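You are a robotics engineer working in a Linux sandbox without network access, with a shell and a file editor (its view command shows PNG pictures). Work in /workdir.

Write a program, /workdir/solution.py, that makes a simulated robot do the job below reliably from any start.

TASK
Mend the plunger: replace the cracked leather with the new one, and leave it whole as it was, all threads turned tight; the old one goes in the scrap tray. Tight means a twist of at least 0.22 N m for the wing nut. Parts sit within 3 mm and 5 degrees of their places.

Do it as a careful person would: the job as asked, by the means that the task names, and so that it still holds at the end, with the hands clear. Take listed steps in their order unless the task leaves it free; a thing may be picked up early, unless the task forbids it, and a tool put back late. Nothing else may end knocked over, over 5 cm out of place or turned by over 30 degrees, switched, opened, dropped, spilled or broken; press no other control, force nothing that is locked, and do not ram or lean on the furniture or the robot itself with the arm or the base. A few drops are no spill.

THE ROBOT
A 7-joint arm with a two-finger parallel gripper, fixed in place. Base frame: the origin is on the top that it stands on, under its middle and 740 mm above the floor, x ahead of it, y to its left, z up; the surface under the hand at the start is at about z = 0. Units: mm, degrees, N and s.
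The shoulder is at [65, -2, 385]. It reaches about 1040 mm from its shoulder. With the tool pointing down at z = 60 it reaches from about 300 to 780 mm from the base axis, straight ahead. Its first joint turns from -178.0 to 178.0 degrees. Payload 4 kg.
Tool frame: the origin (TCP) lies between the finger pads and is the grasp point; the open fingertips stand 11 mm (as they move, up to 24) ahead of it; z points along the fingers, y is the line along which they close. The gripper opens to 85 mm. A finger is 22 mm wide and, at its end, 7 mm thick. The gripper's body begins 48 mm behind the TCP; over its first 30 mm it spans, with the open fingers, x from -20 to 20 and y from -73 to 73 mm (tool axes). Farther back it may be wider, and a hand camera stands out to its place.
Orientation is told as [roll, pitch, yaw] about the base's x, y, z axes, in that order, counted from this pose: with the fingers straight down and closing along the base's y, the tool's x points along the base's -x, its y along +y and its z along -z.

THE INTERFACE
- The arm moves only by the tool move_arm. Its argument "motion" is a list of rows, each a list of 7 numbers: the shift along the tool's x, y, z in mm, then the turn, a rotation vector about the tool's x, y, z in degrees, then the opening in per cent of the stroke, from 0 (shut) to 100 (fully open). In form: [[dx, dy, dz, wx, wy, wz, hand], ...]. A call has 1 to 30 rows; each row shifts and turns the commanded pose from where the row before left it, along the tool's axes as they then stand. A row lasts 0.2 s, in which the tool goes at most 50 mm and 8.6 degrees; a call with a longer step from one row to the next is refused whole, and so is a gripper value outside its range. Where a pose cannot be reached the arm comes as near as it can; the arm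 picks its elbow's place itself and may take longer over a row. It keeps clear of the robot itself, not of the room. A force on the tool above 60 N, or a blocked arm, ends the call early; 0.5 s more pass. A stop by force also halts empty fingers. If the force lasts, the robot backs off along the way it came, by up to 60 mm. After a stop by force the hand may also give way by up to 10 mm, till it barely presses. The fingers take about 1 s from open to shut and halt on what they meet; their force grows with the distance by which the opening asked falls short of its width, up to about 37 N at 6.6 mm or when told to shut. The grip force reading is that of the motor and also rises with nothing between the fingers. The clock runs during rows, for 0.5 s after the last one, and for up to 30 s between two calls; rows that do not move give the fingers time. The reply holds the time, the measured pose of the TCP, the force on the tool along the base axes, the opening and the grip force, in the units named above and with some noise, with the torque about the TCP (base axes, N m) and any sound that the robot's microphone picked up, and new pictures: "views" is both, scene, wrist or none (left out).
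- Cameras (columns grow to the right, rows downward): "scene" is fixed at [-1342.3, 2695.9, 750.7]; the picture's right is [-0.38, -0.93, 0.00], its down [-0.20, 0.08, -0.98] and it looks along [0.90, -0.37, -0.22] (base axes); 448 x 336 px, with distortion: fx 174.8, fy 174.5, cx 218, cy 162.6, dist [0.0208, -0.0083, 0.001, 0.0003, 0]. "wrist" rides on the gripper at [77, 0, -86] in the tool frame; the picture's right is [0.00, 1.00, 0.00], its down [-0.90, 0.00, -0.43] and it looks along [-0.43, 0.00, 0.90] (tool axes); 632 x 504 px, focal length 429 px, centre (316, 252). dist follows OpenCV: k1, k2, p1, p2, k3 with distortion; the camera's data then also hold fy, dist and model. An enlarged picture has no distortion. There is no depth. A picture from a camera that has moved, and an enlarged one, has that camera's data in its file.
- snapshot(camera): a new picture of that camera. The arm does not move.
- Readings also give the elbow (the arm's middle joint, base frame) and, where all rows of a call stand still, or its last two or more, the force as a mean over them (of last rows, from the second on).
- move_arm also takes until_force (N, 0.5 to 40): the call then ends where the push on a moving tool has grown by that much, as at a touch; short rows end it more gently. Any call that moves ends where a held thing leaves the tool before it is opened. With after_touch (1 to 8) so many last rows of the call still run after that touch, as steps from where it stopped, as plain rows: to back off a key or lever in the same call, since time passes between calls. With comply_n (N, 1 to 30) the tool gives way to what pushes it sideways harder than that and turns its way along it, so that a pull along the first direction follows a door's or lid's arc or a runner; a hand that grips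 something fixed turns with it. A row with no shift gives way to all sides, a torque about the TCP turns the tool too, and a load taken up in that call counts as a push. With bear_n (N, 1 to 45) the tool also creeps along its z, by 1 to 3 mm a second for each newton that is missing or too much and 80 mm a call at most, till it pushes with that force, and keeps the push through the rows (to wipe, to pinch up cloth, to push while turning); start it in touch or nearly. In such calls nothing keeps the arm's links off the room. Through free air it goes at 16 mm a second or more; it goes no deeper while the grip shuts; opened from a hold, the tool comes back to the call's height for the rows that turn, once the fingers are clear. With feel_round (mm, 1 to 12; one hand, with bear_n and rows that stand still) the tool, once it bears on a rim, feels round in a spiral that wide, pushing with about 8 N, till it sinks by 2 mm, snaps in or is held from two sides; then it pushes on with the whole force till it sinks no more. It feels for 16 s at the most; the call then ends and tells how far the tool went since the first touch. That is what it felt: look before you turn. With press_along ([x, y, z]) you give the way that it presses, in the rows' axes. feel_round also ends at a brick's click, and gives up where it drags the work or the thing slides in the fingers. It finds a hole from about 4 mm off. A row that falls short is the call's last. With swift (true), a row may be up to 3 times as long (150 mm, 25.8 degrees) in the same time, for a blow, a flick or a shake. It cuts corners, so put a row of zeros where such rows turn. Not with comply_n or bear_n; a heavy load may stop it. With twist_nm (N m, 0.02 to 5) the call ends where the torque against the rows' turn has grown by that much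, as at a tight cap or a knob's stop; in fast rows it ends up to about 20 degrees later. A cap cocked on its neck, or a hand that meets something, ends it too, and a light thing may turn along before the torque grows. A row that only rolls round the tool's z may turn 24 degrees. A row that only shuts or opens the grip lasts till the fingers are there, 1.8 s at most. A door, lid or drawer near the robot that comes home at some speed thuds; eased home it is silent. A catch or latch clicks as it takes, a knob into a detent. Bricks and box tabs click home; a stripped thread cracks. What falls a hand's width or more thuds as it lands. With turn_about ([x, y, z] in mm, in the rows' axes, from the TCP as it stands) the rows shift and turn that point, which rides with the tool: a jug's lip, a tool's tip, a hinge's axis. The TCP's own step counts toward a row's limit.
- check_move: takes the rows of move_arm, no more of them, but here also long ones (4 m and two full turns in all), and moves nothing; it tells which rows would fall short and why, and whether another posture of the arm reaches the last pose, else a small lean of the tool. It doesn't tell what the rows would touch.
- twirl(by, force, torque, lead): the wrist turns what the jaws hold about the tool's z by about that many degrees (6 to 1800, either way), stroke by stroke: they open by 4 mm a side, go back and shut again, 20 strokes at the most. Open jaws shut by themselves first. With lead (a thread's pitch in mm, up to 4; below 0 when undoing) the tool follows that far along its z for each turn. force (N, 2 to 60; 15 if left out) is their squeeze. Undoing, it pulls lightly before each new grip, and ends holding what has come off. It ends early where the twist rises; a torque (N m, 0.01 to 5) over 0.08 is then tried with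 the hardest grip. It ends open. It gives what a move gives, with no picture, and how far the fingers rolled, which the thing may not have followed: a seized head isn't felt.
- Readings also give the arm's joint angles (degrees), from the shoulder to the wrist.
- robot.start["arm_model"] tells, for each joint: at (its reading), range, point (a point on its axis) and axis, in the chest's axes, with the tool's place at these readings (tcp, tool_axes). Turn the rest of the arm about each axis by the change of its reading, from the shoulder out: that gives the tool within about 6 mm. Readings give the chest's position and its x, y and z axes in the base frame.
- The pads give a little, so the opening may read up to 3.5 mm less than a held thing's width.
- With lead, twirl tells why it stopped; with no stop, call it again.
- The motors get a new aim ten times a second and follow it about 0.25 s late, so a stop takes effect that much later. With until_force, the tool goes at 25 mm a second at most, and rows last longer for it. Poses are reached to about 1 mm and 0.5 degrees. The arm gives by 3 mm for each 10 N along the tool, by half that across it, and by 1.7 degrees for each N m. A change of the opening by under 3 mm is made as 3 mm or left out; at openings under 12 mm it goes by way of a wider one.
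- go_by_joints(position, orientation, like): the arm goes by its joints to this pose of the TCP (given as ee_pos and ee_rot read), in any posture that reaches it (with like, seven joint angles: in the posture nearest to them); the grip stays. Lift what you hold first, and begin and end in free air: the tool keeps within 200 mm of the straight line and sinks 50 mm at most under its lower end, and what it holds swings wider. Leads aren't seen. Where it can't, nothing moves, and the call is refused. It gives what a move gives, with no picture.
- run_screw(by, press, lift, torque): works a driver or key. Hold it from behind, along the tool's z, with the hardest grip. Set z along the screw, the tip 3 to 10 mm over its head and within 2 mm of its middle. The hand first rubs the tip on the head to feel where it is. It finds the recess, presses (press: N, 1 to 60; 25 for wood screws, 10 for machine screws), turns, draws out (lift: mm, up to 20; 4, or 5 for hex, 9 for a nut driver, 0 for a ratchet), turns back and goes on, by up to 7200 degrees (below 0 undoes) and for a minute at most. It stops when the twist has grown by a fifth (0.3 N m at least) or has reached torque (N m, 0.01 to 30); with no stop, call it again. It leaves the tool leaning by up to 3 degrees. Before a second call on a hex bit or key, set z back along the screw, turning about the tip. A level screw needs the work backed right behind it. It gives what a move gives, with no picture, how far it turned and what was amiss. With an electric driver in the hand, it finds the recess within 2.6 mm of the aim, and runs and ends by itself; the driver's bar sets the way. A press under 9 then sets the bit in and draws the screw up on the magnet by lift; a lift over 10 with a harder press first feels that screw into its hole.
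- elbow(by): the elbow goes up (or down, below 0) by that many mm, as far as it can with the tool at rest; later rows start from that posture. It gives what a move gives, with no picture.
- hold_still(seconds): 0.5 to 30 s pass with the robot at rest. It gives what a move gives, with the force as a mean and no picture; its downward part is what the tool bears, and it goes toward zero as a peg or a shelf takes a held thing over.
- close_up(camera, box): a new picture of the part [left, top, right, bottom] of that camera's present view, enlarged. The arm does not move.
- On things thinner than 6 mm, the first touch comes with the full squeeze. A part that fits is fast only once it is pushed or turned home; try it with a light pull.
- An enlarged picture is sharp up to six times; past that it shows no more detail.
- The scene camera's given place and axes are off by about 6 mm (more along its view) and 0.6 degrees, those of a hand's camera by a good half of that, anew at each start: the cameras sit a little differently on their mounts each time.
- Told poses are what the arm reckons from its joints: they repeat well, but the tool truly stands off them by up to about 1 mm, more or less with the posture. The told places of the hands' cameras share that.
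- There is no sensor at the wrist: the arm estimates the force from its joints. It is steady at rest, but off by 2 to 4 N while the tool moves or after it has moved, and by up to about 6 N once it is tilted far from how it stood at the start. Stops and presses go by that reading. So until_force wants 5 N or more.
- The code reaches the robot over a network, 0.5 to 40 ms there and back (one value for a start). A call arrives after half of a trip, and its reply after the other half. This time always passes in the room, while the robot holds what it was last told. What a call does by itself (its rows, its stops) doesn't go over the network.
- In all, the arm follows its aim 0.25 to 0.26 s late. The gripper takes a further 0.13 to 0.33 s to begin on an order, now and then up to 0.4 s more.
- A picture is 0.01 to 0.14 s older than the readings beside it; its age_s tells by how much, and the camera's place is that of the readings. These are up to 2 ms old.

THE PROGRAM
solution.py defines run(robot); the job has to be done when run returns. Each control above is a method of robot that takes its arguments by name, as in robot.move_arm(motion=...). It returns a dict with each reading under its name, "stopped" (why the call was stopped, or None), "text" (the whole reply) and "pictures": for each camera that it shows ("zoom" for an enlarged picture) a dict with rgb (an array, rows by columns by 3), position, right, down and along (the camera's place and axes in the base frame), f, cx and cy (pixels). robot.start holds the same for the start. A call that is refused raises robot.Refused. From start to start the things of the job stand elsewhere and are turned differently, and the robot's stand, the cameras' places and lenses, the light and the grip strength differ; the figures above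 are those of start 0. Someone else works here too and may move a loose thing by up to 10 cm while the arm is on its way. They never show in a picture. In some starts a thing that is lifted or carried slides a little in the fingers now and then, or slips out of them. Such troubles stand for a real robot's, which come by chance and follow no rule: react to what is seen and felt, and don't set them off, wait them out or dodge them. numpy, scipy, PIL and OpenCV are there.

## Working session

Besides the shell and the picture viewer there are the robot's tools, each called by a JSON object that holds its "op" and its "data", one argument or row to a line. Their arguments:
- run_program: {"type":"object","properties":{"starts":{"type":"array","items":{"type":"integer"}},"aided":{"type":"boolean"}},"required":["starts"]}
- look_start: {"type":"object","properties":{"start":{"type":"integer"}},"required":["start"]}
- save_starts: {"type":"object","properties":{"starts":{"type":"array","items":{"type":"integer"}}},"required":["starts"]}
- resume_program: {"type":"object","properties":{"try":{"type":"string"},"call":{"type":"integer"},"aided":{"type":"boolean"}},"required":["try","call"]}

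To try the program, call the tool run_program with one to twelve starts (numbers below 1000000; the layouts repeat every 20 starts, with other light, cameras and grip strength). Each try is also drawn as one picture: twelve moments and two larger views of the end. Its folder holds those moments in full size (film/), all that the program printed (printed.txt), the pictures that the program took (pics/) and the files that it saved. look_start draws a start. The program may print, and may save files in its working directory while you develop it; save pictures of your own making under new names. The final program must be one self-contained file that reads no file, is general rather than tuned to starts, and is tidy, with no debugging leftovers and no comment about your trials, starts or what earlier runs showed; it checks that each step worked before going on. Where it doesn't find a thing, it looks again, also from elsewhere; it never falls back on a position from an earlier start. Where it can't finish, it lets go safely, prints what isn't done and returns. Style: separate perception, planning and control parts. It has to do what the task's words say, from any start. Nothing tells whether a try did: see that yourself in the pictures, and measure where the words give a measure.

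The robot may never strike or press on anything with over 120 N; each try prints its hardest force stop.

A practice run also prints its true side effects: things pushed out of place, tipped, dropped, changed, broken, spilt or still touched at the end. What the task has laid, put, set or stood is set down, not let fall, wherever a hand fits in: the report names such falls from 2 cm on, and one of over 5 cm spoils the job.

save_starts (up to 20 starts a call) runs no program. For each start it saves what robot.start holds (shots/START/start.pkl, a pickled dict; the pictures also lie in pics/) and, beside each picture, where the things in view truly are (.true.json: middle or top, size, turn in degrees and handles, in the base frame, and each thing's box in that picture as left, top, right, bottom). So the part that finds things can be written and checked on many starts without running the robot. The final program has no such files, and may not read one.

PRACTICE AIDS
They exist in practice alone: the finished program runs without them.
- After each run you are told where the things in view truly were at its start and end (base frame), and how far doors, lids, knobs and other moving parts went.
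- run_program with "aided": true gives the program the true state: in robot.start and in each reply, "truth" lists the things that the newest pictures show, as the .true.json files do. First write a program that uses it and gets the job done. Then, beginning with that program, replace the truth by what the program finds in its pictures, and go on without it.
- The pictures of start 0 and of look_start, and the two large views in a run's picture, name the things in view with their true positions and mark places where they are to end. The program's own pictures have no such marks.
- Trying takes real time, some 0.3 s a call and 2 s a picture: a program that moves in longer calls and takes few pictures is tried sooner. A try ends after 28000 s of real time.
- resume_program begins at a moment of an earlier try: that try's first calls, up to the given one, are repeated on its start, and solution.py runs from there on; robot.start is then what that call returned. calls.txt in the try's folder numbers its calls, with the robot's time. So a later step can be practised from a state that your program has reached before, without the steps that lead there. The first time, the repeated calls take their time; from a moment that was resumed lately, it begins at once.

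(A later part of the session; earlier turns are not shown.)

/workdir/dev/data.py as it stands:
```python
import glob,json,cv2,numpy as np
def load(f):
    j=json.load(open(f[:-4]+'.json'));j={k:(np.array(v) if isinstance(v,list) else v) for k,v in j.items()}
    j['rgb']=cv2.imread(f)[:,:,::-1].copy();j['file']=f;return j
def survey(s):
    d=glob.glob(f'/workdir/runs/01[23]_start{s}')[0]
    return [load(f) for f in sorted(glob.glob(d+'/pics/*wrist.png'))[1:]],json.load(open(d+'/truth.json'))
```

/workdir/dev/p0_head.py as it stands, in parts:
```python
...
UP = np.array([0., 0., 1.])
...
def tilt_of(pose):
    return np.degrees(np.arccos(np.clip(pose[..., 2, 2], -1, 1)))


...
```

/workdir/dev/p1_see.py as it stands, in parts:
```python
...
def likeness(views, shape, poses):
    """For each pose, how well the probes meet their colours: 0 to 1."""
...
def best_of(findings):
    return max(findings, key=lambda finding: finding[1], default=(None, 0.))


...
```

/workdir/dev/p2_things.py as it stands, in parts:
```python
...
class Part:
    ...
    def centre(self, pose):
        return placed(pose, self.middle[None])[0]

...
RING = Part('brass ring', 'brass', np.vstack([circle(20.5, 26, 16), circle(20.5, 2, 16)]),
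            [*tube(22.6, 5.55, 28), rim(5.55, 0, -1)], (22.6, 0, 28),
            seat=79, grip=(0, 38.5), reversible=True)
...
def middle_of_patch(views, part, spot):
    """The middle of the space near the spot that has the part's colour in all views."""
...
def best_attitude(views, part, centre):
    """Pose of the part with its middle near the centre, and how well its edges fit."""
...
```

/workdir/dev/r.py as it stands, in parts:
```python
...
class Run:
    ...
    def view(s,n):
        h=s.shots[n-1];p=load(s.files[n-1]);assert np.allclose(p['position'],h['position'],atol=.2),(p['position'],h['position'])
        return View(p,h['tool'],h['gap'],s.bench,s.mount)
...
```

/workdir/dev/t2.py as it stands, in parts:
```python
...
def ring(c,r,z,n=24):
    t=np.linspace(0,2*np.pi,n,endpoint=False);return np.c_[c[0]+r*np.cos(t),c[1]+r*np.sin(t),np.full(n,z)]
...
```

{"op": "run_program", "data": {
  "starts": [63,64,66,67,69,71,74,77],
  "aided": true
}}

```text
start 63: the program ran to its end; ended at 844 s after 614 calls; force stops 0; side effects: none; picture: runs/031_start63/film.png
truly, at the start (base frame, mm): leaflet middle [472.0, 94.0, 133.0], turned -179.0 degrees
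truly, at the end (base frame, mm): new leather middle [400.0, 379.0, 84.0], turned -19.0 degrees; brass ring middle [401.0, 380.0, 93.0], turned -118.0 degrees; valve cage middle [400.0, 380.0, 125.0], turned -171.0 degrees; wing nut middle [400.0, 380.0, 155.0], turned -155.0 degrees; cracked leather middle [160.0, 379.0, 14.0], turned 172.0 degrees; scrap tin top [160.0, 380.0, 4.0], turned 180.0 degrees; leaflet middle [472.0, 94.0, 133.0], turned -179.0 degrees; scrap tray middle [160.0, 380.0, 13.0], turned 180.0 degrees; press block middle [600.0, 580.0, 11.0], turned 168.0 degrees
DROP valve cage off [ -2.   0. 162.]
Trouble with the valve cage: it slipped out of the fingers.
DROP cracked leather off [  0.   3. 165.]
Trouble with the cracked leather: it slipped out of the fingers.
DROP new leather on [ -2.  -2. 160.]
Trouble with the new leather: it slipped out of the fingers.
DROP brass ring on [  0.   1. 161.]
Trouble with the brass ring: it slipped out of the fingers.
Trouble with the valve cage: the fingers did not close on it.
DROP wing nut on [ -2.   1. 160.]
Trouble with the wing nut: it slipped out of the fingers.
The plunger is mended.
END 844.4

start 64: the program ran to its end; ended at 1580 s after 1191 calls; force stops 0; side effects: none; picture: runs/031_start64/film.png
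truly, at the start (base frame, mm): new leather middle [682.0, 323.0, 10.0], turned 72.0 degrees; brass ring middle [500.0, 280.0, 93.0], turned 180.0 degrees; valve cage middle [500.0, 280.0, 125.0], turned -180.0 degrees; wing nut middle [500.0, 280.0, 155.0], turned -180.0 degrees; cracked leather middle [500.0, 280.0, 85.0], turned 180.0 degrees; scrap tin top [260.0, 280.0, 4.0], turned 180.0 degrees; leaflet middle [672.0, 80.0, 133.0], turned -172.0 degrees
truly, at the end (base frame, mm): new leather middle [500.0, 279.0, 84.0], turned -20.0 degrees; brass ring middle [500.0, 281.0, 93.0], turned 142.0 degrees; valve cage middle [500.0, 280.0, 125.0], turned 150.0 degrees; wing nut middle [500.0, 280.0, 155.0], turned -137.0 degrees; cracked leather middle [259.0, 281.0, 14.0], turned 136.0 degrees; scrap tin top [260.0, 280.0, 4.0], turned -180.0 degrees; leaflet middle [674.0, 75.0, 133.0], turned -171.0 degrees; scrap tray middle [260.0, 280.0, 13.0], turned -180.0 degrees
DROP valve cage off [  1.   3. 159.]
Trouble with the valve cage: it slipped out of the fingers.
DROP brass ring off [ -2.  -0. 158.]
Trouble with the brass ring: it slipped out of the fingers.
DROP new leather on [  1.  -1. 162.]
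Trouble with the new leather: it slipped out of the fingers.
DROP brass ring on [  2.   3. 161.]
Trouble with the brass ring: it slipped out of the fingers.
Trouble with the brass ring: it is not to be found.
Trouble with the brass ring: it is not to be found.
Trouble with the brass ring: it is not to be found.
Trouble with the brass ring: it is not to be found.
Trouble with the brass ring: it is not to be found.
Trouble with the brass ring: it is not to be found.
DROP wing nut on [  2.   1. 161.]
Trouble with the wing nut: it slipped out of the fingers.
The plunger is mended.
END 1580.1

start 66: the program ran to its end; ended at 1197 s after 864 calls; force stops 0; side effects: none; picture: runs/031_start66/film.png
truly, at the start (base frame, mm): new leather middle [579.0, 367.0, 10.0], turned 172.0 degrees; brass ring middle [450.0, 330.0, 93.0], turned 180.0 degrees; valve cage middle [450.0, 330.0, 125.0], turned 180.0 degrees; wing nut middle [450.0, 330.0, 155.0], turned 180.0 degrees; cracked leather middle [450.0, 330.0, 85.0], turned 180.0 degrees; scrap tin top [210.0, 330.0, 4.0], turned 180.0 degrees; scrap tray middle [210.0, 330.0, 13.0], turned 180.0 degrees
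truly, at the end (base frame, mm): new leather middle [450.0, 329.0, 84.0], turned -128.0 degrees; brass ring middle [450.0, 330.0, 93.0], turned -180.0 degrees; valve cage middle [450.0, 330.0, 125.0], turned 45.0 degrees; wing nut middle [450.0, 330.0, 155.0], turned -166.0 degrees; cracked leather middle [210.0, 328.0, 14.0], turned 140.0 degrees; scrap tin top [210.0, 330.0, 4.0], turned 180.0 degrees; leaflet middle [663.0, 127.0, 133.0], turned 176.0 degrees; scrap tray middle [210.0, 330.0, 13.0], turned 180.0 degrees; press block middle [651.0, 536.0, 11.0], turned 174.0 degrees
DROP valve cage off [  2.   3. 161.]
Trouble with the valve cage: it slipped out of the fingers.
Trouble with the new leather: it is not where it was.
DROP new leather on [ -1.  -2. 161.]
Trouble with the new leather: it slipped out of the fingers.
DROP brass ring on [ -1.   0. 161.]
Trouble with the brass ring: it slipped out of the fingers.
Trouble with the valve cage: the open fingers met something on the way down.
Trouble with the valve cage: the open fingers met something on the way down.
Trouble with the valve cage: the open fingers met something on the way down.
Trouble with the valve cage: the open fingers met something on the way down.
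Trouble with the valve cage: the open fingers met something on the way down.
DROP valve cage on [  1.  -2. 161.]
Trouble with the valve cage: it slipped out of the fingers.
DROP wing nut on [  1.  -0. 160.]
Trouble with the wing nut: it slipped out of the fingers.
The plunger is mended.
END 1197.2

start 67: the program ran to its end; ended at 497 s after 353 calls; force stops 0; side effects: plunger cup old was dropped, not set down; picture: runs/031_start67/film.png
truly, at the start (base frame, mm): new leather middle [631.0, 351.0, 10.0], turned 125.0 degrees; brass ring middle [450.0, 380.0, 93.0], turned 180.0 degrees; valve cage middle [450.0, 380.0, 125.0], turned 180.0 degrees; wing nut middle [450.0, 380.0, 155.0], turned 180.0 degrees; cracked leather middle [450.0, 380.0, 85.0], turned 180.0 degrees; scrap tin top [210.0, 380.0, 4.0], turned 180.0 degrees; scrap tray middle [210.0, 380.0, 13.0], turned 180.0 degrees
truly, at the end (base frame, mm): new leather middle [631.0, 351.0, 10.0], turned 125.0 degrees; valve cage middle [347.0, 455.0, 23.0], turned -160.0 degrees; wing nut middle [439.0, 510.0, 12.0], turned -131.0 degrees; cracked leather middle [476.0, 313.0, 16.0], turned 163.0 degrees; scrap tin top [210.0, 380.0, 4.0], turned 180.0 degrees; leaflet middle [661.0, 171.0, 133.0], turned 174.0 degrees; scrap tray middle [210.0, 380.0, 13.0], turned 180.0 degrees; press block middle [650.0, 580.0, 11.0], turned 168.0 degrees
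Trouble with the valve cage: it slipped out of the fingers.
DROP cracked leather off [ -0.  -2. 161.]
Trouble with the cracked leather: it slipped out of the fingers.
Trouble with the cracked leather: there is no clear way to it.
Trouble with the cracked leather: there is no clear way to it.
Trouble with the cracked leather: there is no clear way to it.
Trouble with the cracked leather: there is no clear way to it.
Trouble with the cracked leather: there is no clear way to it.
Trouble with the cracked leather: there is no clear way to it.
Trouble with the cracked leather: there is no clear way to it.
Giving up: too much went wrong.
Not done: the cracked leather is not in its place; the new leather is not in its place; the brass ring is not in its place; the valve cage is not in its place; the wing nut is not in its place; the wing nut is not tightened.
END 496.6

start 69: the program ran to its end; ended at 775 s after 552 calls; force stops 0; side effects: none; picture: runs/031_start69/film.png
truly, at the start (base frame, mm): leaflet middle [480.0, 19.0, 133.0], turned 162.0 degrees
truly, at the end (base frame, mm): new leather middle [450.0, 280.0, 84.0], turned 159.0 degrees; brass ring middle [450.0, 279.0, 93.0], turned 173.0 degrees; valve cage middle [450.0, 280.0, 125.0], turned -161.0 degrees; wing nut middle [450.0, 280.0, 155.0], turned -173.0 degrees; cracked leather middle [211.0, 280.0, 14.0], turned 156.0 degrees; leaflet middle [480.0, 19.0, 133.0], turned 162.0 degrees; scrap tray middle [210.0, 280.0, 13.0], turned 180.0 degrees; press block middle [650.0, 480.0, 11.0], turned 168.0 degrees
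DROP new leather on [ -0.  -1. 161.]
Trouble with the new leather: it slipped out of the fingers.
DROP valve cage on [  2.   1. 160.]
Trouble with the valve cage: it slipped out of the fingers.
Trouble with the wing nut: it slipped out of the fingers.
DROP wing nut on [  0.   1. 161.]
Trouble with the wing nut: it slipped out of the fingers.
The plunger is mended.
END 774.8

start 71: the program ran to its end; ended at 625 s after 563 calls; force stops 0; side effects: plunger cage on the floor; picture: runs/031_start71/film.png
truly, at the start (base frame, mm): new leather middle [501.0, 29.0, 10.0], turned -113.0 degrees; brass ring middle [622.0, 155.0, 93.0], turned 45.0 degrees; valve cage middle [622.0, 155.0, 125.0], turned 45.0 degrees; wing nut middle [622.0, 155.0, 155.0], turned 45.0 degrees; cracked leather middle [622.0, 155.0, 85.0], turned 45.0 degrees; scrap tin top [792.0, 325.0, 4.0], turned 45.0 degrees; leaflet middle [449.0, 311.0, 133.0], turned 38.0 degrees
truly, at the end (base frame, mm): new leather middle [501.0, 25.0, 10.0], turned -110.0 degrees; wing nut middle [710.0, 50.0, 12.0], turned 4.0 degrees; scrap tin top [792.0, 325.0, 4.0], turned 45.0 degrees
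DROP valve cage off [ -2.  -1. 161.]
Trouble with the valve cage: it slipped out of the fingers.
Trouble with the valve cage: it is not to be found.
Trouble with the valve cage: it is not to be found.
Trouble with the valve cage: it is not to be found.
Trouble with the valve cage: it is not to be found.
Trouble with the valve cage: it is not to be found.
Trouble with the valve cage: it is not to be found.
Trouble with the valve cage: it is not to be found.
Giving up: too much went wrong.
Not done: the cracked leather is not in its place; the new leather is not in its place; the valve cage is not in its place; the wing nut is not in its place; the wing nut is not tightened.
END 625.5

start 74: the program ran to its end; ended at 856 s after 593 calls; force stops 0; side effects: none; picture: runs/031_start74/film.png
truly, at the start (base frame, mm): new leather middle [650.0, -163.0, 10.0], turned 95.0 degrees; brass ring middle [481.0, 57.0, 93.0], turned 135.0 degrees; valve cage middle [481.0, 57.0, 125.0], turned 135.0 degrees; wing nut middle [481.0, 57.0, 155.0], turned 135.0 degrees; cracked leather middle [481.0, 57.0, 85.0], turned 135.0 degrees; scrap tin top [311.0, 226.0, 4.0], turned 135.0 degrees
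truly, at the end (base frame, mm): new leather middle [481.0, 57.0, 84.0], turned 84.0 degrees; brass ring middle [481.0, 56.0, 93.0], turned 42.0 degrees; valve cage middle [481.0, 57.0, 125.0], turned 134.0 degrees; wing nut middle [481.0, 57.0, 155.0], turned 128.0 degrees; cracked leather middle [311.0, 228.0, 14.0], turned 104.0 degrees; scrap tin top [311.0, 226.0, 4.0], turned 135.0 degrees; scrap tray middle [311.0, 226.0, 13.0], turned 135.0 degrees; leaflet middle [429.0, -271.0, 133.0], turned 151.0 degrees; press block middle [764.0, 57.0, 11.0], turned 123.0 degrees
DROP new leather on [  1.   0. 161.]
Trouble with the new leather: it slipped out of the fingers.
DROP brass ring on [  1.  -2. 161.]
Trouble with the brass ring: it slipped out of the fingers.
DROP wing nut on [ -2.  -2. 161.]
Trouble with the wing nut: it slipped out of the fingers.
The plunger is mended.
END 856.4

start 77: the program ran to its end; ended at 844 s after 596 calls; force stops 0; side effects: none; picture: runs/031_start77/film.png
truly, at the start (base frame, mm): new leather middle [642.0, 369.0, 10.0], turned -117.0 degrees; leaflet middle [714.0, 110.0, 133.0], turned -178.0 degrees
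truly, at the end (base frame, mm): new leather middle [500.0, 380.0, 84.0], turned 21.0 degrees; brass ring middle [500.0, 380.0, 93.0], turned 177.0 degrees; valve cage middle [501.0, 380.0, 125.0], turned 149.0 degrees; wing nut middle [500.0, 380.0, 155.0], turned -151.0 degrees; cracked leather middle [261.0, 380.0, 14.0], turned 124.0 degrees; scrap tin top [260.0, 380.0, 4.0], turned 180.0 degrees; scrap tray middle [260.0, 380.0, 13.0], turned 180.0 degrees; leaflet middle [714.0, 110.0, 133.0], turned -178.0 degrees
DROP new leather on [ -2.   1. 161.]
Trouble with the new leather: it slipped out of the fingers.
Trouble with the new leather: it is no longer in the fingers.
DROP valve cage on [ -0.  -2. 161.]
Trouble with the valve cage: it slipped out of the fingers.
The plunger is mended.
END 844.5
```

```bash
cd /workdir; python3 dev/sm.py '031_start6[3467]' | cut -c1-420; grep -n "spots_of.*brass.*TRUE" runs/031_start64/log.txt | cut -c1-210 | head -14
```

```text
031_start63 
  217.3 remove valve c: !!'it slipped out of the fingers' free_hand find find_on_stud part_o#28(t0.0 f0.43 true z117.0 t19) part_o#29(t0.0 f0.00 true z117.0 t19) fallen#29(t19.0 f0.81 true z117.0 t19)
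  294.9 remove cracked: !!'it slipped out of the fingers' free_hand find find_on_stud part_o#36(t0.0 f0.00 true z0.0 t180) part_o#37(t0.0 f0.00 true z0.0 t180) fallen#37(tNone f0.00 true z0.0 t180) fallen#41(t178.7 f0.63 true z0.0 t180)
  342.0 remove cracked: settle#43(t178.7 f0.45 true z0.0 t180) find fallen#51(t179.7 f0.62 true z4.0 t180)
  384.6 add new lea: settle#53(t0.0 f0.45 true z0.0 t0) !!'it slipped out of the fingers' free_hand find find_on_stud part_o#56(t0.0 f0.00 true z0.0 t0) part_o#57(t0.0 f0.00 true z0.0 t0) fallen#57(tNone f0.00 true z0.0 t0) fallen#61(t0.2 f0.78 true z0.0 t0)
  438.8 add new lea: z155/t1 feel z75/t0
  486.3 add brass r: !!'it slipped out of the fingers' free_hand find find_on_stud
  544.0 add brass r: z79/t0
  571.3 add valve c: settle#84(t0.0 f0.00 true z0.0 t0) !!'the fingers did not close on it' free_hand find fallen#88(t0.4 f0.67 true z0.0 t0)
  601.3 add valve c: z110/t0 feel z107/t0
  653.0 add wing nu: !!'it slipped out of the fingers' free_hand find find_on_stud
  screw: 0.46 0.21 0.37 0.31 0.8 0.62 0.9 1.0
031_start64 
  218.2 remove valve c: !!'it slipped out of the fingers' free_hand find find_on_stud part_o#30(t0.0 f0.27 true z125.0 t43) part_o#31(t0.0 f0.00 true z125.0 t43) fallen#31(t42.3 f0.82 true z125.0 t43)
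  270.2 remove brass r: !!'it slipped out of the fingers' free_hand find find_on_stud
  371.4 add new lea: !!'it slipped out of the fingers' free_hand find find_on_stud part_o#49(t0.0 f0.00 true z-8.0 t90) part_o#50(t0.0 f0.00 true z-8.0 t90) fallen#50(t102.0 f0.00 true z-8.0 t90) fallen#54(t90.1 f0.68 true z-8.0 t90)
  436.8 add new lea: find fallen#63(t0.9 f0.90 true z0.0 t0)
  477.0 add new lea: z139/t1 feel z75/t0
  536.3 add brass r: !!'it slipped out of the fingers' free_hand find find_on_stud part_o#75(t0.0 f0.00 true z137.0 t27) part_o#76(t0.0 f0.00 true z137.0 t27) fallen#76(t95.4 f0.00 true z137.0 t27) fallen#81(t154.9 f0.00) fallen#87(tNone f0.00 true z137.0 t27) fallen#92(tNone f0.00) !!'it is not to be found' free_hand find find_on_stud part_o#98(t0.0 f0.22 true z137.0 t27) part_o#99(t0.0 f0.00 true z137.0 t27) fallen
  1194.0 add brass r: z79/t0
  1223.9 add valve c: z110/t0 feel z107/t0
  1268.6 add wing nu: !!'it slipped out of the fingers' free_hand find find_on_stud part_o#232(t0.0 f0.00) part_o#233(t0.0 f0.00) fallen#233(t56.4 f0.00) short short short short short short short short short fallen#238(t91.7 f0.74 true z-3.0 t90)
  1339.8 add wing nu: short short short find fallen#246(t1.2 f0.72 true z0.0 t0)
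  1381.6 add wing nu: z152/t0
  screw: 0.06 0.78 1.01
031_start66 
  206.6 remove valve c: !!'it slipped out of the fingers' free_hand find find_on_stud part_o#29(t0.0 f0.00) part_o#30(t0.0 f0.00) fallen#30(tNone f0.00) fallen#35(t90.1 f0.75 true z-6.0 t90)
  327.8 add new lea: settle#44(t0.0 f0.00 true z0.0 t0) !!'it is not where it was' free_hand find fallen#48(t0.5 f0.72 true z0.0 t0)
  361.9 add new lea: !!'it slipped out of the fingers' free_hand find find_on_stud part_o#53(t0.0 f0.00 true z0.0 t0) part_o#54(t0.0 f0.00 true z0.0 t0) fallen#54(tNone f0.00 true z0.0 t0) fallen#58(t0.7 f0.91 true z0.0 t0)
  420.6 add new lea: z139/t0 feel z75/t0
  477.3 add brass r: !!'it slipped out of the fingers' free_hand find find_on_stud
  535.9 add brass r: z139/t0 feel z79/t0
  568.9 add valve c: !!'the open fingers met something on the way down' free_hand find fallen#85(t90.0 f0.71 true z-7.0 t90)
  614.7 add valve c: short short short short short short !!'the open fingers met something on the way down' free_hand short short short short short JUMP+ find fallen#90(t90.0 f0.78 true z-7.0 t90)
  675.7 add valve c: !!'the open fingers met something on the way down' free_hand find fallen#95(t90.0 f0.77 true z-7.0 t90)
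  722.3 add valve c: !!'the open fingers met something on the way down' free_hand short short short short short JUMP+ find fallen#100(t89.8 f0.73 true z-7.0 t90)
  779.1 add valve c: short short short short short short short short short short short short short short short !!'the open fingers met something on the way down' free_hand find fallen#105(t90.1 f0.67 true z-7.0 t90)
  821.1 add valve c: short short short short short short short short short short short short short find fallen#114(t90.1 f0.76 true z-7.0 t90)
  906.0 add valve c: !!'it slipped out of the fingers' free_hand find find_on_stud part_o#124(t0.0 f0.37 true z120.0 t16) part_o#125(t0.0 f0.00 true z120.0 t16) fallen#125(t15.8 f0.81 true z120.0 t16)
  966.1 add valve c: z110/t0 feel z107/t0
  1001.7 add wing nu: !!'it slipped out of the fingers' free_hand find find_on_stud
  screw: 0.3 0.26 0.3 0.52 0.75 0.91
031_start67 
  222.3 remove valve c: !!'it slipped out of the fingers' free_hand find fallen#33(t89.2 f0.66 true z0.0 t90)
  284.8 remove cracked: !!'it slipped out of the fingers' free_hand find find_on_stud part_o#37(t0.0 f0.00 true z-2.0 t166) part_o#38(t0.0 f0.00 true z-2.0 t166) fallen#38(t87.4 f0.00 true z-2.0 t166) fallen#42(t165.4 f0.66 true z-2.0 t166)
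  341.5 remove cracked: JUMP+ !!'there is no clear way to it' free_hand find fallen#46(t165.7 f0.68 true z-2.0 t166)
  388.7 remove cracked: !!'there is no clear way to it' free_hand find fallen#50(t165.4 f0.64 true z-2.0 t166)
  411.1 remove cracked: !!'there is no clear way to it' free_hand find fallen#54(t165.0 f0.65 true z-2.0 t166)
  433.2 remove cracked: !!'there is no clear way to it' free_hand find fallen#58(t165.4 f0.70 true z-2.0 t166)
  453.2 remove cracked: !!'there is no clear way to it' free_hand find fallen#62(t166.2 f0.61 true z-2.0 t166)
  472.7 remove cracked: !!'there is no clear way to it' free_hand find fallen#66(t165.5 f0.67 true z-2.0 t166)
  490.7 remove cracked: !!'there is no clear way to it'
361: 576.2   = spots_of #77 brass ring []  TRUE [506.0, 282.0] z0 137.0 yaw 169.0 tilt 27 0.0s
364: 578.4   = spots_of #78 brass ring [[533.67 277.85  15.  ]]  TRUE [506.0, 282.0] z0 137.0 yaw 169.0 tilt 27 0.0s
374: 591.2   = spots_of #82 brass ring []  TRUE [506.0, 282.0] z0 137.0 yaw 169.0 tilt 27 0.0s
380: 595.7   = spots_of #84 brass ring [[572.71 203.35  15.  ]]  TRUE [506.0, 282.0] z0 137.0 yaw 169.0 tilt 27 0.0s
390: 624.8   = spots_of #88 brass ring []  TRUE [506.0, 282.0] z0 137.0 yaw 169.0 tilt 27 0.0s
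393: 627.2   = spots_of #89 brass ring [[642.29 320.96  15.  ]]  TRUE [506.0, 282.0] z0 137.0 yaw 169.0 tilt 27 0.0s
431: 676.2   = spots_of #100 brass ring []  TRUE [506.0, 282.0] z0 137.0 yaw 169.0 tilt 27 0.0s
434: 678.5   = spots_of #101 brass ring [[533.72 277.38  15.  ]]  TRUE [506.0, 282.0] z0 137.0 yaw 169.0 tilt 27 0.0s
444: 690.4   = spots_of #105 brass ring []  TRUE [506.0, 282.0] z0 137.0 yaw 169.0 tilt 27 0.0s
450: 695.7   = spots_of #107 brass ring [[573.01 202.3   15.  ]]  TRUE [506.0, 282.0] z0 137.0 yaw 169.0 tilt 27 0.0s
460: 722.6   = spots_of #111 brass ring []  TRUE [506.0, 282.0] z0 137.0 yaw 169.0 tilt 27 0.0s
463: 724.9   = spots_of #112 brass ring [[641.92 321.03  15.  ]]  TRUE [506.0, 282.0] z0 137.0 yaw 169.0 tilt 27 0.0s
501: 773.4   = spots_of #123 brass ring []  TRUE [506.0, 282.0] z0 137.0 yaw 169.0 tilt 27 0.0s
504: 775.6   = spots_of #124 brass ring [[533.64 275.91  15.  ]]  TRUE [506.0, 282.0] z0 137.0 yaw 169.0 tilt 27 0.0s
```

```bash
cd /workdir; cat dev/w8.py; grep -n "fallen_part.*cracked" runs/031_start67/log.txt | head -2 | cut -c1-200; grep -n "fallen_part.*cage\|approach.*True\|settle_part.*cage" runs/031_start66/log.txt | cut -c1-220 | sed -n 1,40p | awk 'NR<=1||/cage/||NR%3==0'
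```

```text
import sys;sys.path.insert(0,'dev')
from r import *
ims=[]
for a in sys.argv[1:]:
    d,ns=a.split(':');R=Run(d)
    for n in map(int,ns.split(',')):
        im=np.ascontiguousarray(R.view(n)._rgb[:,:,::-1]);im=(255*(im/255.)**.75).astype(np.uint8);im=cv2.resize(im[:420,66:566],(400,336),interpolation=cv2.INTER_AREA);cv2.putText(im,'%s #%d'%(d[-7:],n),(4,16),0,.55,(0,0,255),1);ims.append(im)
tile(ims,4)
177: 318.6     = fallen_part #38 cracked leather (P([489.14 342.98  80.32] tilt 87.4 yaw 172), 0.00)  TRUE [476.0, 313.0] z0 -2.0 yaw 163.0 tilt 166 1.1s
187: 341.5   = fallen_part #42 cracked leather (P([476.91 309.9   26.49] tilt 165.4 yaw -128), 0.66)  TRUE [476.0, 313.0] z0 -2.0 yaw 163.0 tilt 166 1.8s
75: 164.8     approach P([449.9 330.4 181.6] tilt 179.8 yaw 126)  -> True [449.9, 330.3, 176.6] [0.1, 0.2, -54.2] F[0.3, 2.0, 0.9] Mz 0.06 gap 20.7/39 J[12, 54, -52, 90, 47, 60, 49]
99: 203.1     approach P([440.98 461.6   22.27] tilt 180.0 yaw 46)  -> True [441.2, 461.7, 26.4] [-0.2, 0.0, -133.9] F[-0.2, -1.1, 1.6] Mz -0.05 gap 20.7/39 J[53, 65, 5, 71, -7, 44, 1]
128: 236.0     = fallen_part #30 valve cage (None, 0.00)   0.0s
142: 264.1   = fallen_part #35 valve cage (P([696.57 495.    23.45] tilt 90.1 yaw -9), 0.75)  TRUE [678.0, 498.0] z0 -6.0 yaw -96.0 tilt 90 1.6s
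157: 288.9     approach P([330.1  450.13  34.64] tilt 180.0 yaw 54)  -> True [330.5, 449.7, 38.6] [0.0, -0.1, -126.1] F[-0.5, -0.6, -0.6] Mz -0.21 gap 44.8/38 J[64, 57, 8, 90, -13, 34, 5]
342: 553.9       approach P([450.1 328.2 114.8] tilt 179.9 yaw 6)  -> True [450.3, 329.0, 177.7] [0.0, 0.0, -174.0] F[-0.3, -0.2, -1.2] Mz 0.0 gap 44.8/38 J[58, 44, 29, 92, -26, 51, -13]
358: 577.0     = settle_part #81 valve cage (P([696.87 494.67  22.63] tilt 90.1 yaw -9), 0.86)  TRUE [678.0, 498.0] z0 -6.0 yaw -96.0 tilt 90 0.1s
360: 580.1     approach P([669.81 497.75  30.7 ] tilt 130.0 yaw -6)  -> True [670.9, 498.2, 43.3] [-0.1, 50.1, 173.5] F[-5.6, -2.9, 1.4] Mz 0.22 gap 57.4/0 J[61, 81, 17, 53, 52, 37, -108]
380: 614.7   = fallen_part #85 valve cage (P([697.65 494.96  21.1 ] tilt 90.0 yaw 139), 0.71)  TRUE [679.0, 498.0] z0 -7.0 yaw -96.0 tilt 90 1.8s
395: 623.2     = settle_part #86 valve cage (P([696.63 495.82  22.54] tilt 90.0 yaw 139), 0.80)  TRUE [679.0, 498.0] z0 -7.0 yaw -96.0 tilt 90 0.1s
399: 627.8     approach P([675.17 498.37  32.5 ] tilt 154.0 yaw -7)  -> True [675.4, 499.0, 44.2] [-0.3, 26.1, 173.1] F[-2.3, -2.1, 2.5] Mz -0.01 gap 57.4/0 J[46, 81, -4, 33, -149, -53, 111]
423: 675.7   = fallen_part #90 valve cage (P([696.76 495.56  23.64] tilt 90.0 yaw 10), 0.78)  TRUE [679.0, 498.0] z0 -7.0 yaw -96.0 tilt 90 1.8s
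430: 682.8     = settle_part #91 valve cage (P([697.35 495.43  22.59] tilt 90.0 yaw 10), 0.87)  TRUE [679.0, 498.0] z0 -7.0 yaw -96.0 tilt 90 0.1s
436: 688.5     approach P([670.29 498.48  30.68] tilt 130.0 yaw -6)  -> True [670.6, 498.7, 43.5] [-0.1, 49.5, 173.6] F[-5.4, -2.6, 0.9] Mz 0.33 gap 57.4/1 J[60, 80, 14, 53, 55, 38, -108]
452: 722.3   = fallen_part #95 valve cage (P([697.18 495.28  22.56] tilt 90.0 yaw -116), 0.77)  TRUE [679.0, 498.0] z0 -7.0 yaw -96.0 tilt 90 1.8s
459: 727.6     = settle_part #96 valve cage (P([696.53 495.28  22.56] tilt 90.0 yaw -116), 0.77)  TRUE [679.0, 498.0] z0 -7.0 yaw -96.0 tilt 90 0.1s
461: 730.9     approach P([675.05 497.74  32.51] tilt 154.0 yaw -7)  -> True [675.3, 499.3, 44.6] [-0.4, 26.4, 173.6] F[-2.8, -1.6, 2.0] Mz 0.07 gap 57.4/0 J[46, 81, -6, 34, -147, -53, 110]
487: 779.1   = fallen_part #100 valve cage (P([696.88 495.33  23.44] tilt 89.8 yaw 173), 0.73)  TRUE [679.0, 498.0] z0 -7.0 yaw -96.0 tilt 90 1.6s
514: 784.9     = settle_part #101 valve cage (P([697.3  495.16  22.42] tilt 89.8 yaw 173), 0.86)  TRUE [679.0, 498.0] z0 -7.0 yaw -96.0 tilt 90 0.1s
518: 789.2     approach P([670.24 498.23  30.6 ] tilt 130.0 yaw -6)  -> True [670.4, 498.7, 42.9] [-0.7, 49.7, 173.1] F[-5.5, -3.1, 2.7] Mz 0.21 gap 57.4/0 J[60, 80, 16, 53, 54, 37, -109]
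536: 821.1   = fallen_part #105 valve cage (P([696.68 495.67  23.9 ] tilt 90.1 yaw -7), 0.67)  TRUE [679.0, 498.0] z0 -7.0 yaw -96.0 tilt 90 1.8s
560: 833.3     = settle_part #106 valve cage (P([696.71 496.53  22.63] tilt 90.1 yaw -7), 0.82)  TRUE [679.0, 498.0] z0 -7.0 yaw -96.0 tilt 90 0.1s
562: 838.0     = settle_part #107 valve cage (P([696.53 496.4   22.63] tilt 90.1 yaw -7), 0.71)  TRUE [679.0, 498.0] z0 -7.0 yaw -96.0 tilt 90 0.1s
586: 870.9   = fallen_part #114 valve cage (P([551.28 456.4   23.22] tilt 90.1 yaw -64), 0.76)  TRUE [539.0, 471.0] z0 -7.0 yaw -139.0 tilt 90 1.5s
593: 882.9     = settle_part #115 valve cage (P([551.3  456.17  22.62] tilt 90.1 yaw -64), 0.87)  TRUE [539.0, 471.0] z0 -7.0 yaw -139.0 tilt 90 0.1s
595: 886.0     = settle_part #116 valve cage (P([551.81 455.84  22.62] tilt 90.1 yaw -64), 0.56)  TRUE [539.0, 471.0] z0 -7.0 yaw -139.0 tilt 90 0.1s
```

```bash
cd /workdir; python3 dev/w8.py 031_start64:75,76,98,99 031_start66:83,84,85,86 031_start67:39,40,41,42; grep -n "fallen_part.*brass" runs/031_start64/log.txt | grep -v None | cut -c1-170 | awk 'NR<8'; python3 - <<'E'
import sys;sys.path.insert(0,'/workdir/dev')
from r import *
R=Run('031_start66')
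for s in R.shots:
    if 'press block' in s['truth']: print(s['truth']['press block']);break
E
```

```text
358: 573.2     = fallen_part #76 brass ring (P([511.13 275.42 158.59] tilt 95.4 yaw -27), 0.00)  TRUE [506.0, 282.0] z0 137.0 yaw 169.0 tilt 27 1.2s
371: 586.1   = fallen_part #81 brass ring (P([498.49 280.43  60.86] tilt 154.9 yaw 179), 0.00)   1.5s
428: 673.6     = fallen_part #99 brass ring (P([500.37 285.14 156.13] tilt 86.7 yaw -71), 0.31)  TRUE [506.0, 282.0] z0 137.0 yaw 169.0 tilt 27 1.2s
441: 686.2   = fallen_part #104 brass ring (P([495.42 280.5   47.34] tilt 130.9 yaw -180), 0.00)   1.3s
498: 770.3     = fallen_part #122 brass ring (P([487.11 266.48 131.11] tilt 39.1 yaw 42), 0.00)  TRUE [506.0, 282.0] z0 137.0 yaw 169.0 tilt 27 1.2s
561: 851.0     = fallen_part #142 brass ring (P([493.2  284.16 152.67] tilt 37.7 yaw -7), 0.38)  TRUE [506.0, 282.0] z0 137.0 yaw 169.0 tilt 27 1.1s
571: 866.1   = fallen_part #146 brass ring (P([509.88 287.15  55.08] tilt 127.9 yaw 60), 0.00)  TRUE [506.0, 282.0] z0 137.0 yaw 169.0 tilt 27 1.4s
{'name': 'press block', 'centre': [650.0, 530.0, 11.0], 'size': [90.0, 22.0, 22.0], 'yaw': 168.0, 'tilt': 0, 'foot_top_z': [0.0, 22.0]}
```

View /workdir/dev/m.png

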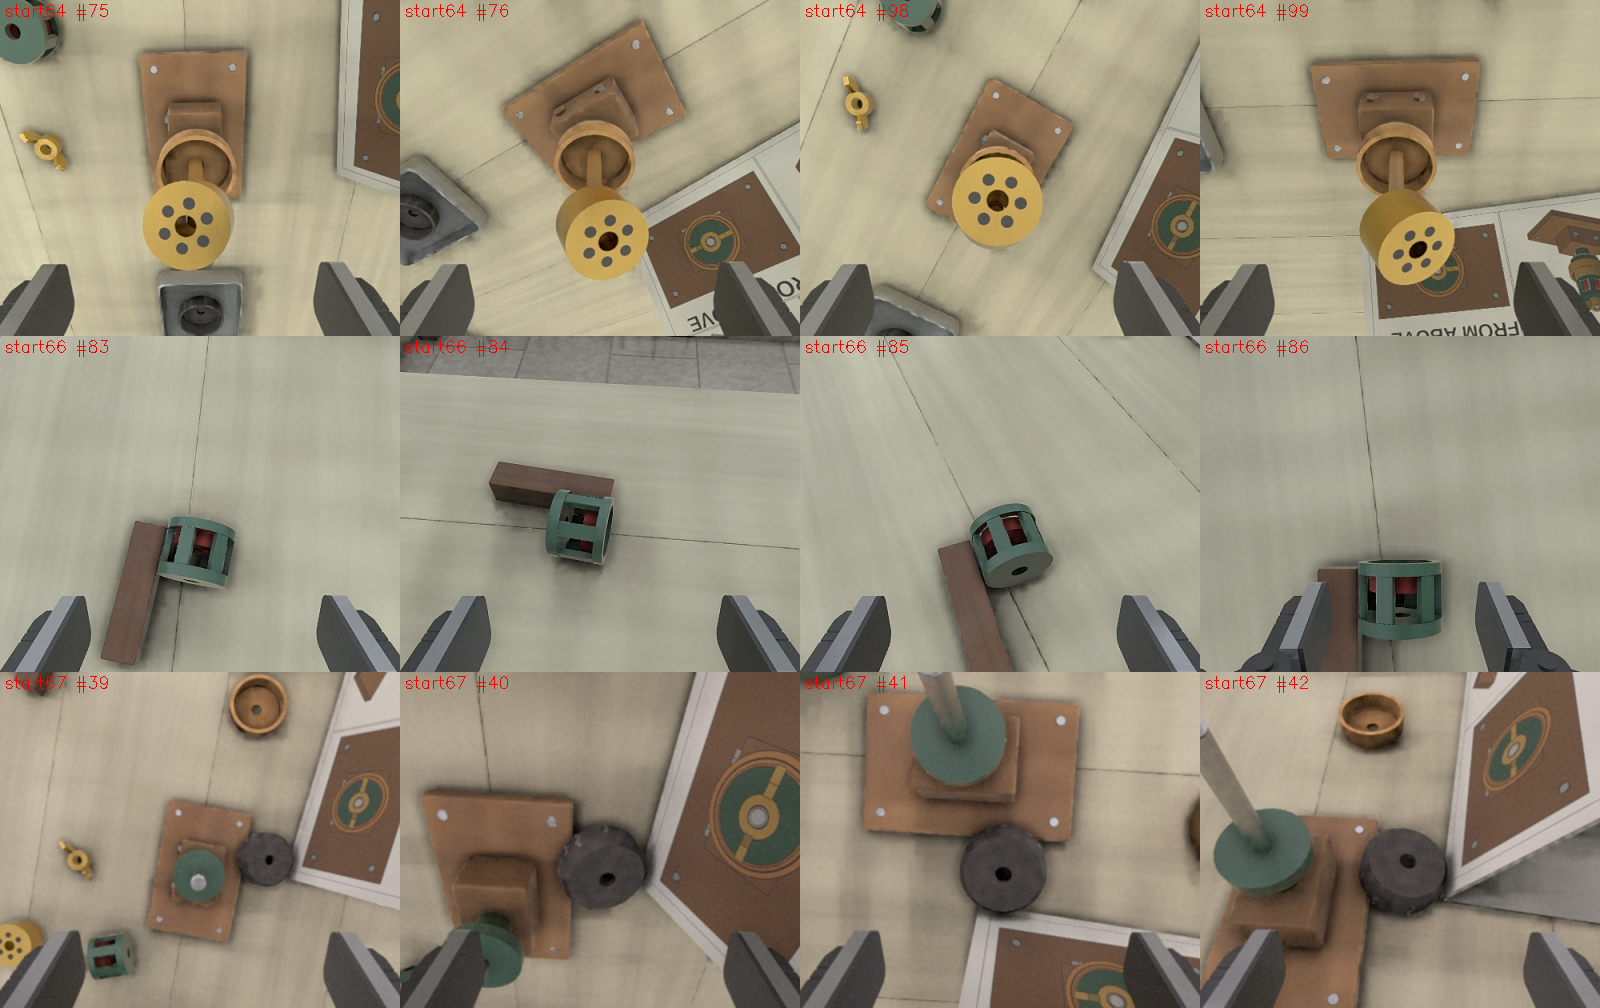

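```bash
cd /workdir; cat > dev/y5.py <<'E'
import sys,re,time;sys.path.insert(0,'dev')
from r import *
R=Run('031_start64');part=RING;ax=R.plunger[:3,3]
L=open(R.d+'/log.txt').read()
ns=[int(m) for m in re.findall(r'    = fallen_part #(\d+) brass ring.*tilt 27',L)]
for n in ns:
    vs=[R.view(n-1),R.view(n)]
    c=middle_of_patch(vs,part,ax+130*UP)
    p,f=best_of(best_attitude(vs,part,c+l*UP) for l in (0,11))
    p2,f2=best_attitude(vs,part,part.centre(p))
    p3,f3=best_attitude(vs,part,ax+158*UP)
    print(n,'patch',(c-ax).round(),'| %s t%.0f f%.2f | recentred %s t%.0f f%.2f | tip %s t%.0f f%.2f'%((part.centre(p)-ax).round(),tilt_of(p),f,(part.centre(p2)-ax).round(),tilt_of(p2),f2,(part.centre(p3)-ax).round(),tilt_of(p3),f3),likeness(vs,part.shape,p3[None]))
E
python3 dev/y5.py
```

```text
76 patch [ -9.  -5. 145.] | [ -1.   3. 157.] t95 f0.30 | recentred [  5.   2. 164.] t153 f0.97 | tip [  5.   2. 164.] t153 f0.97 [0.85]
99 patch [  1. -10. 142.] | [  5.  -8. 157.] t87 f0.31 | recentred [  6.   2. 164.] t27 f0.91 | tip [  6.   2. 164.] t27 f0.91 [0.92]
122 patch [ -4.  -4. 144.] | [ -6.  -7. 142.] t39 f0.36 | recentred [ -6.  -8. 142.] t50 f0.33 | tip [  6.   2. 164.] t27 f0.85 [0.85]
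142 patch [ -8.   4. 143.] | [  2.   5. 164.] t38 f0.38 | recentred [  5.   2. 164.] t151 f0.72 | tip [  5.   2. 164.] t29 f0.73 [0.88]
162 patch [  1. -10. 141.] | [  5.  -8. 157.] t87 f0.32 | recentred [  6.   2. 164.] t153 f0.89 | tip [  6.   3. 164.] t27 f0.89 [0.94]
185 patch [ -8.   4. 143.] | [-11.   7. 142.] t50 f0.30 | recentred [ -7.   7. 144.] t87 f0.30 | tip [  5.   2. 164.] t153 f0.66 [0.81]
211 patch [ 13.  -3. 149.] | [  6.   3. 164.] t27 f0.97 | recentred [  6.   3. 164.] t27 f0.97 | tip [  6.   3. 164.] t27 f0.96 [0.98]
```

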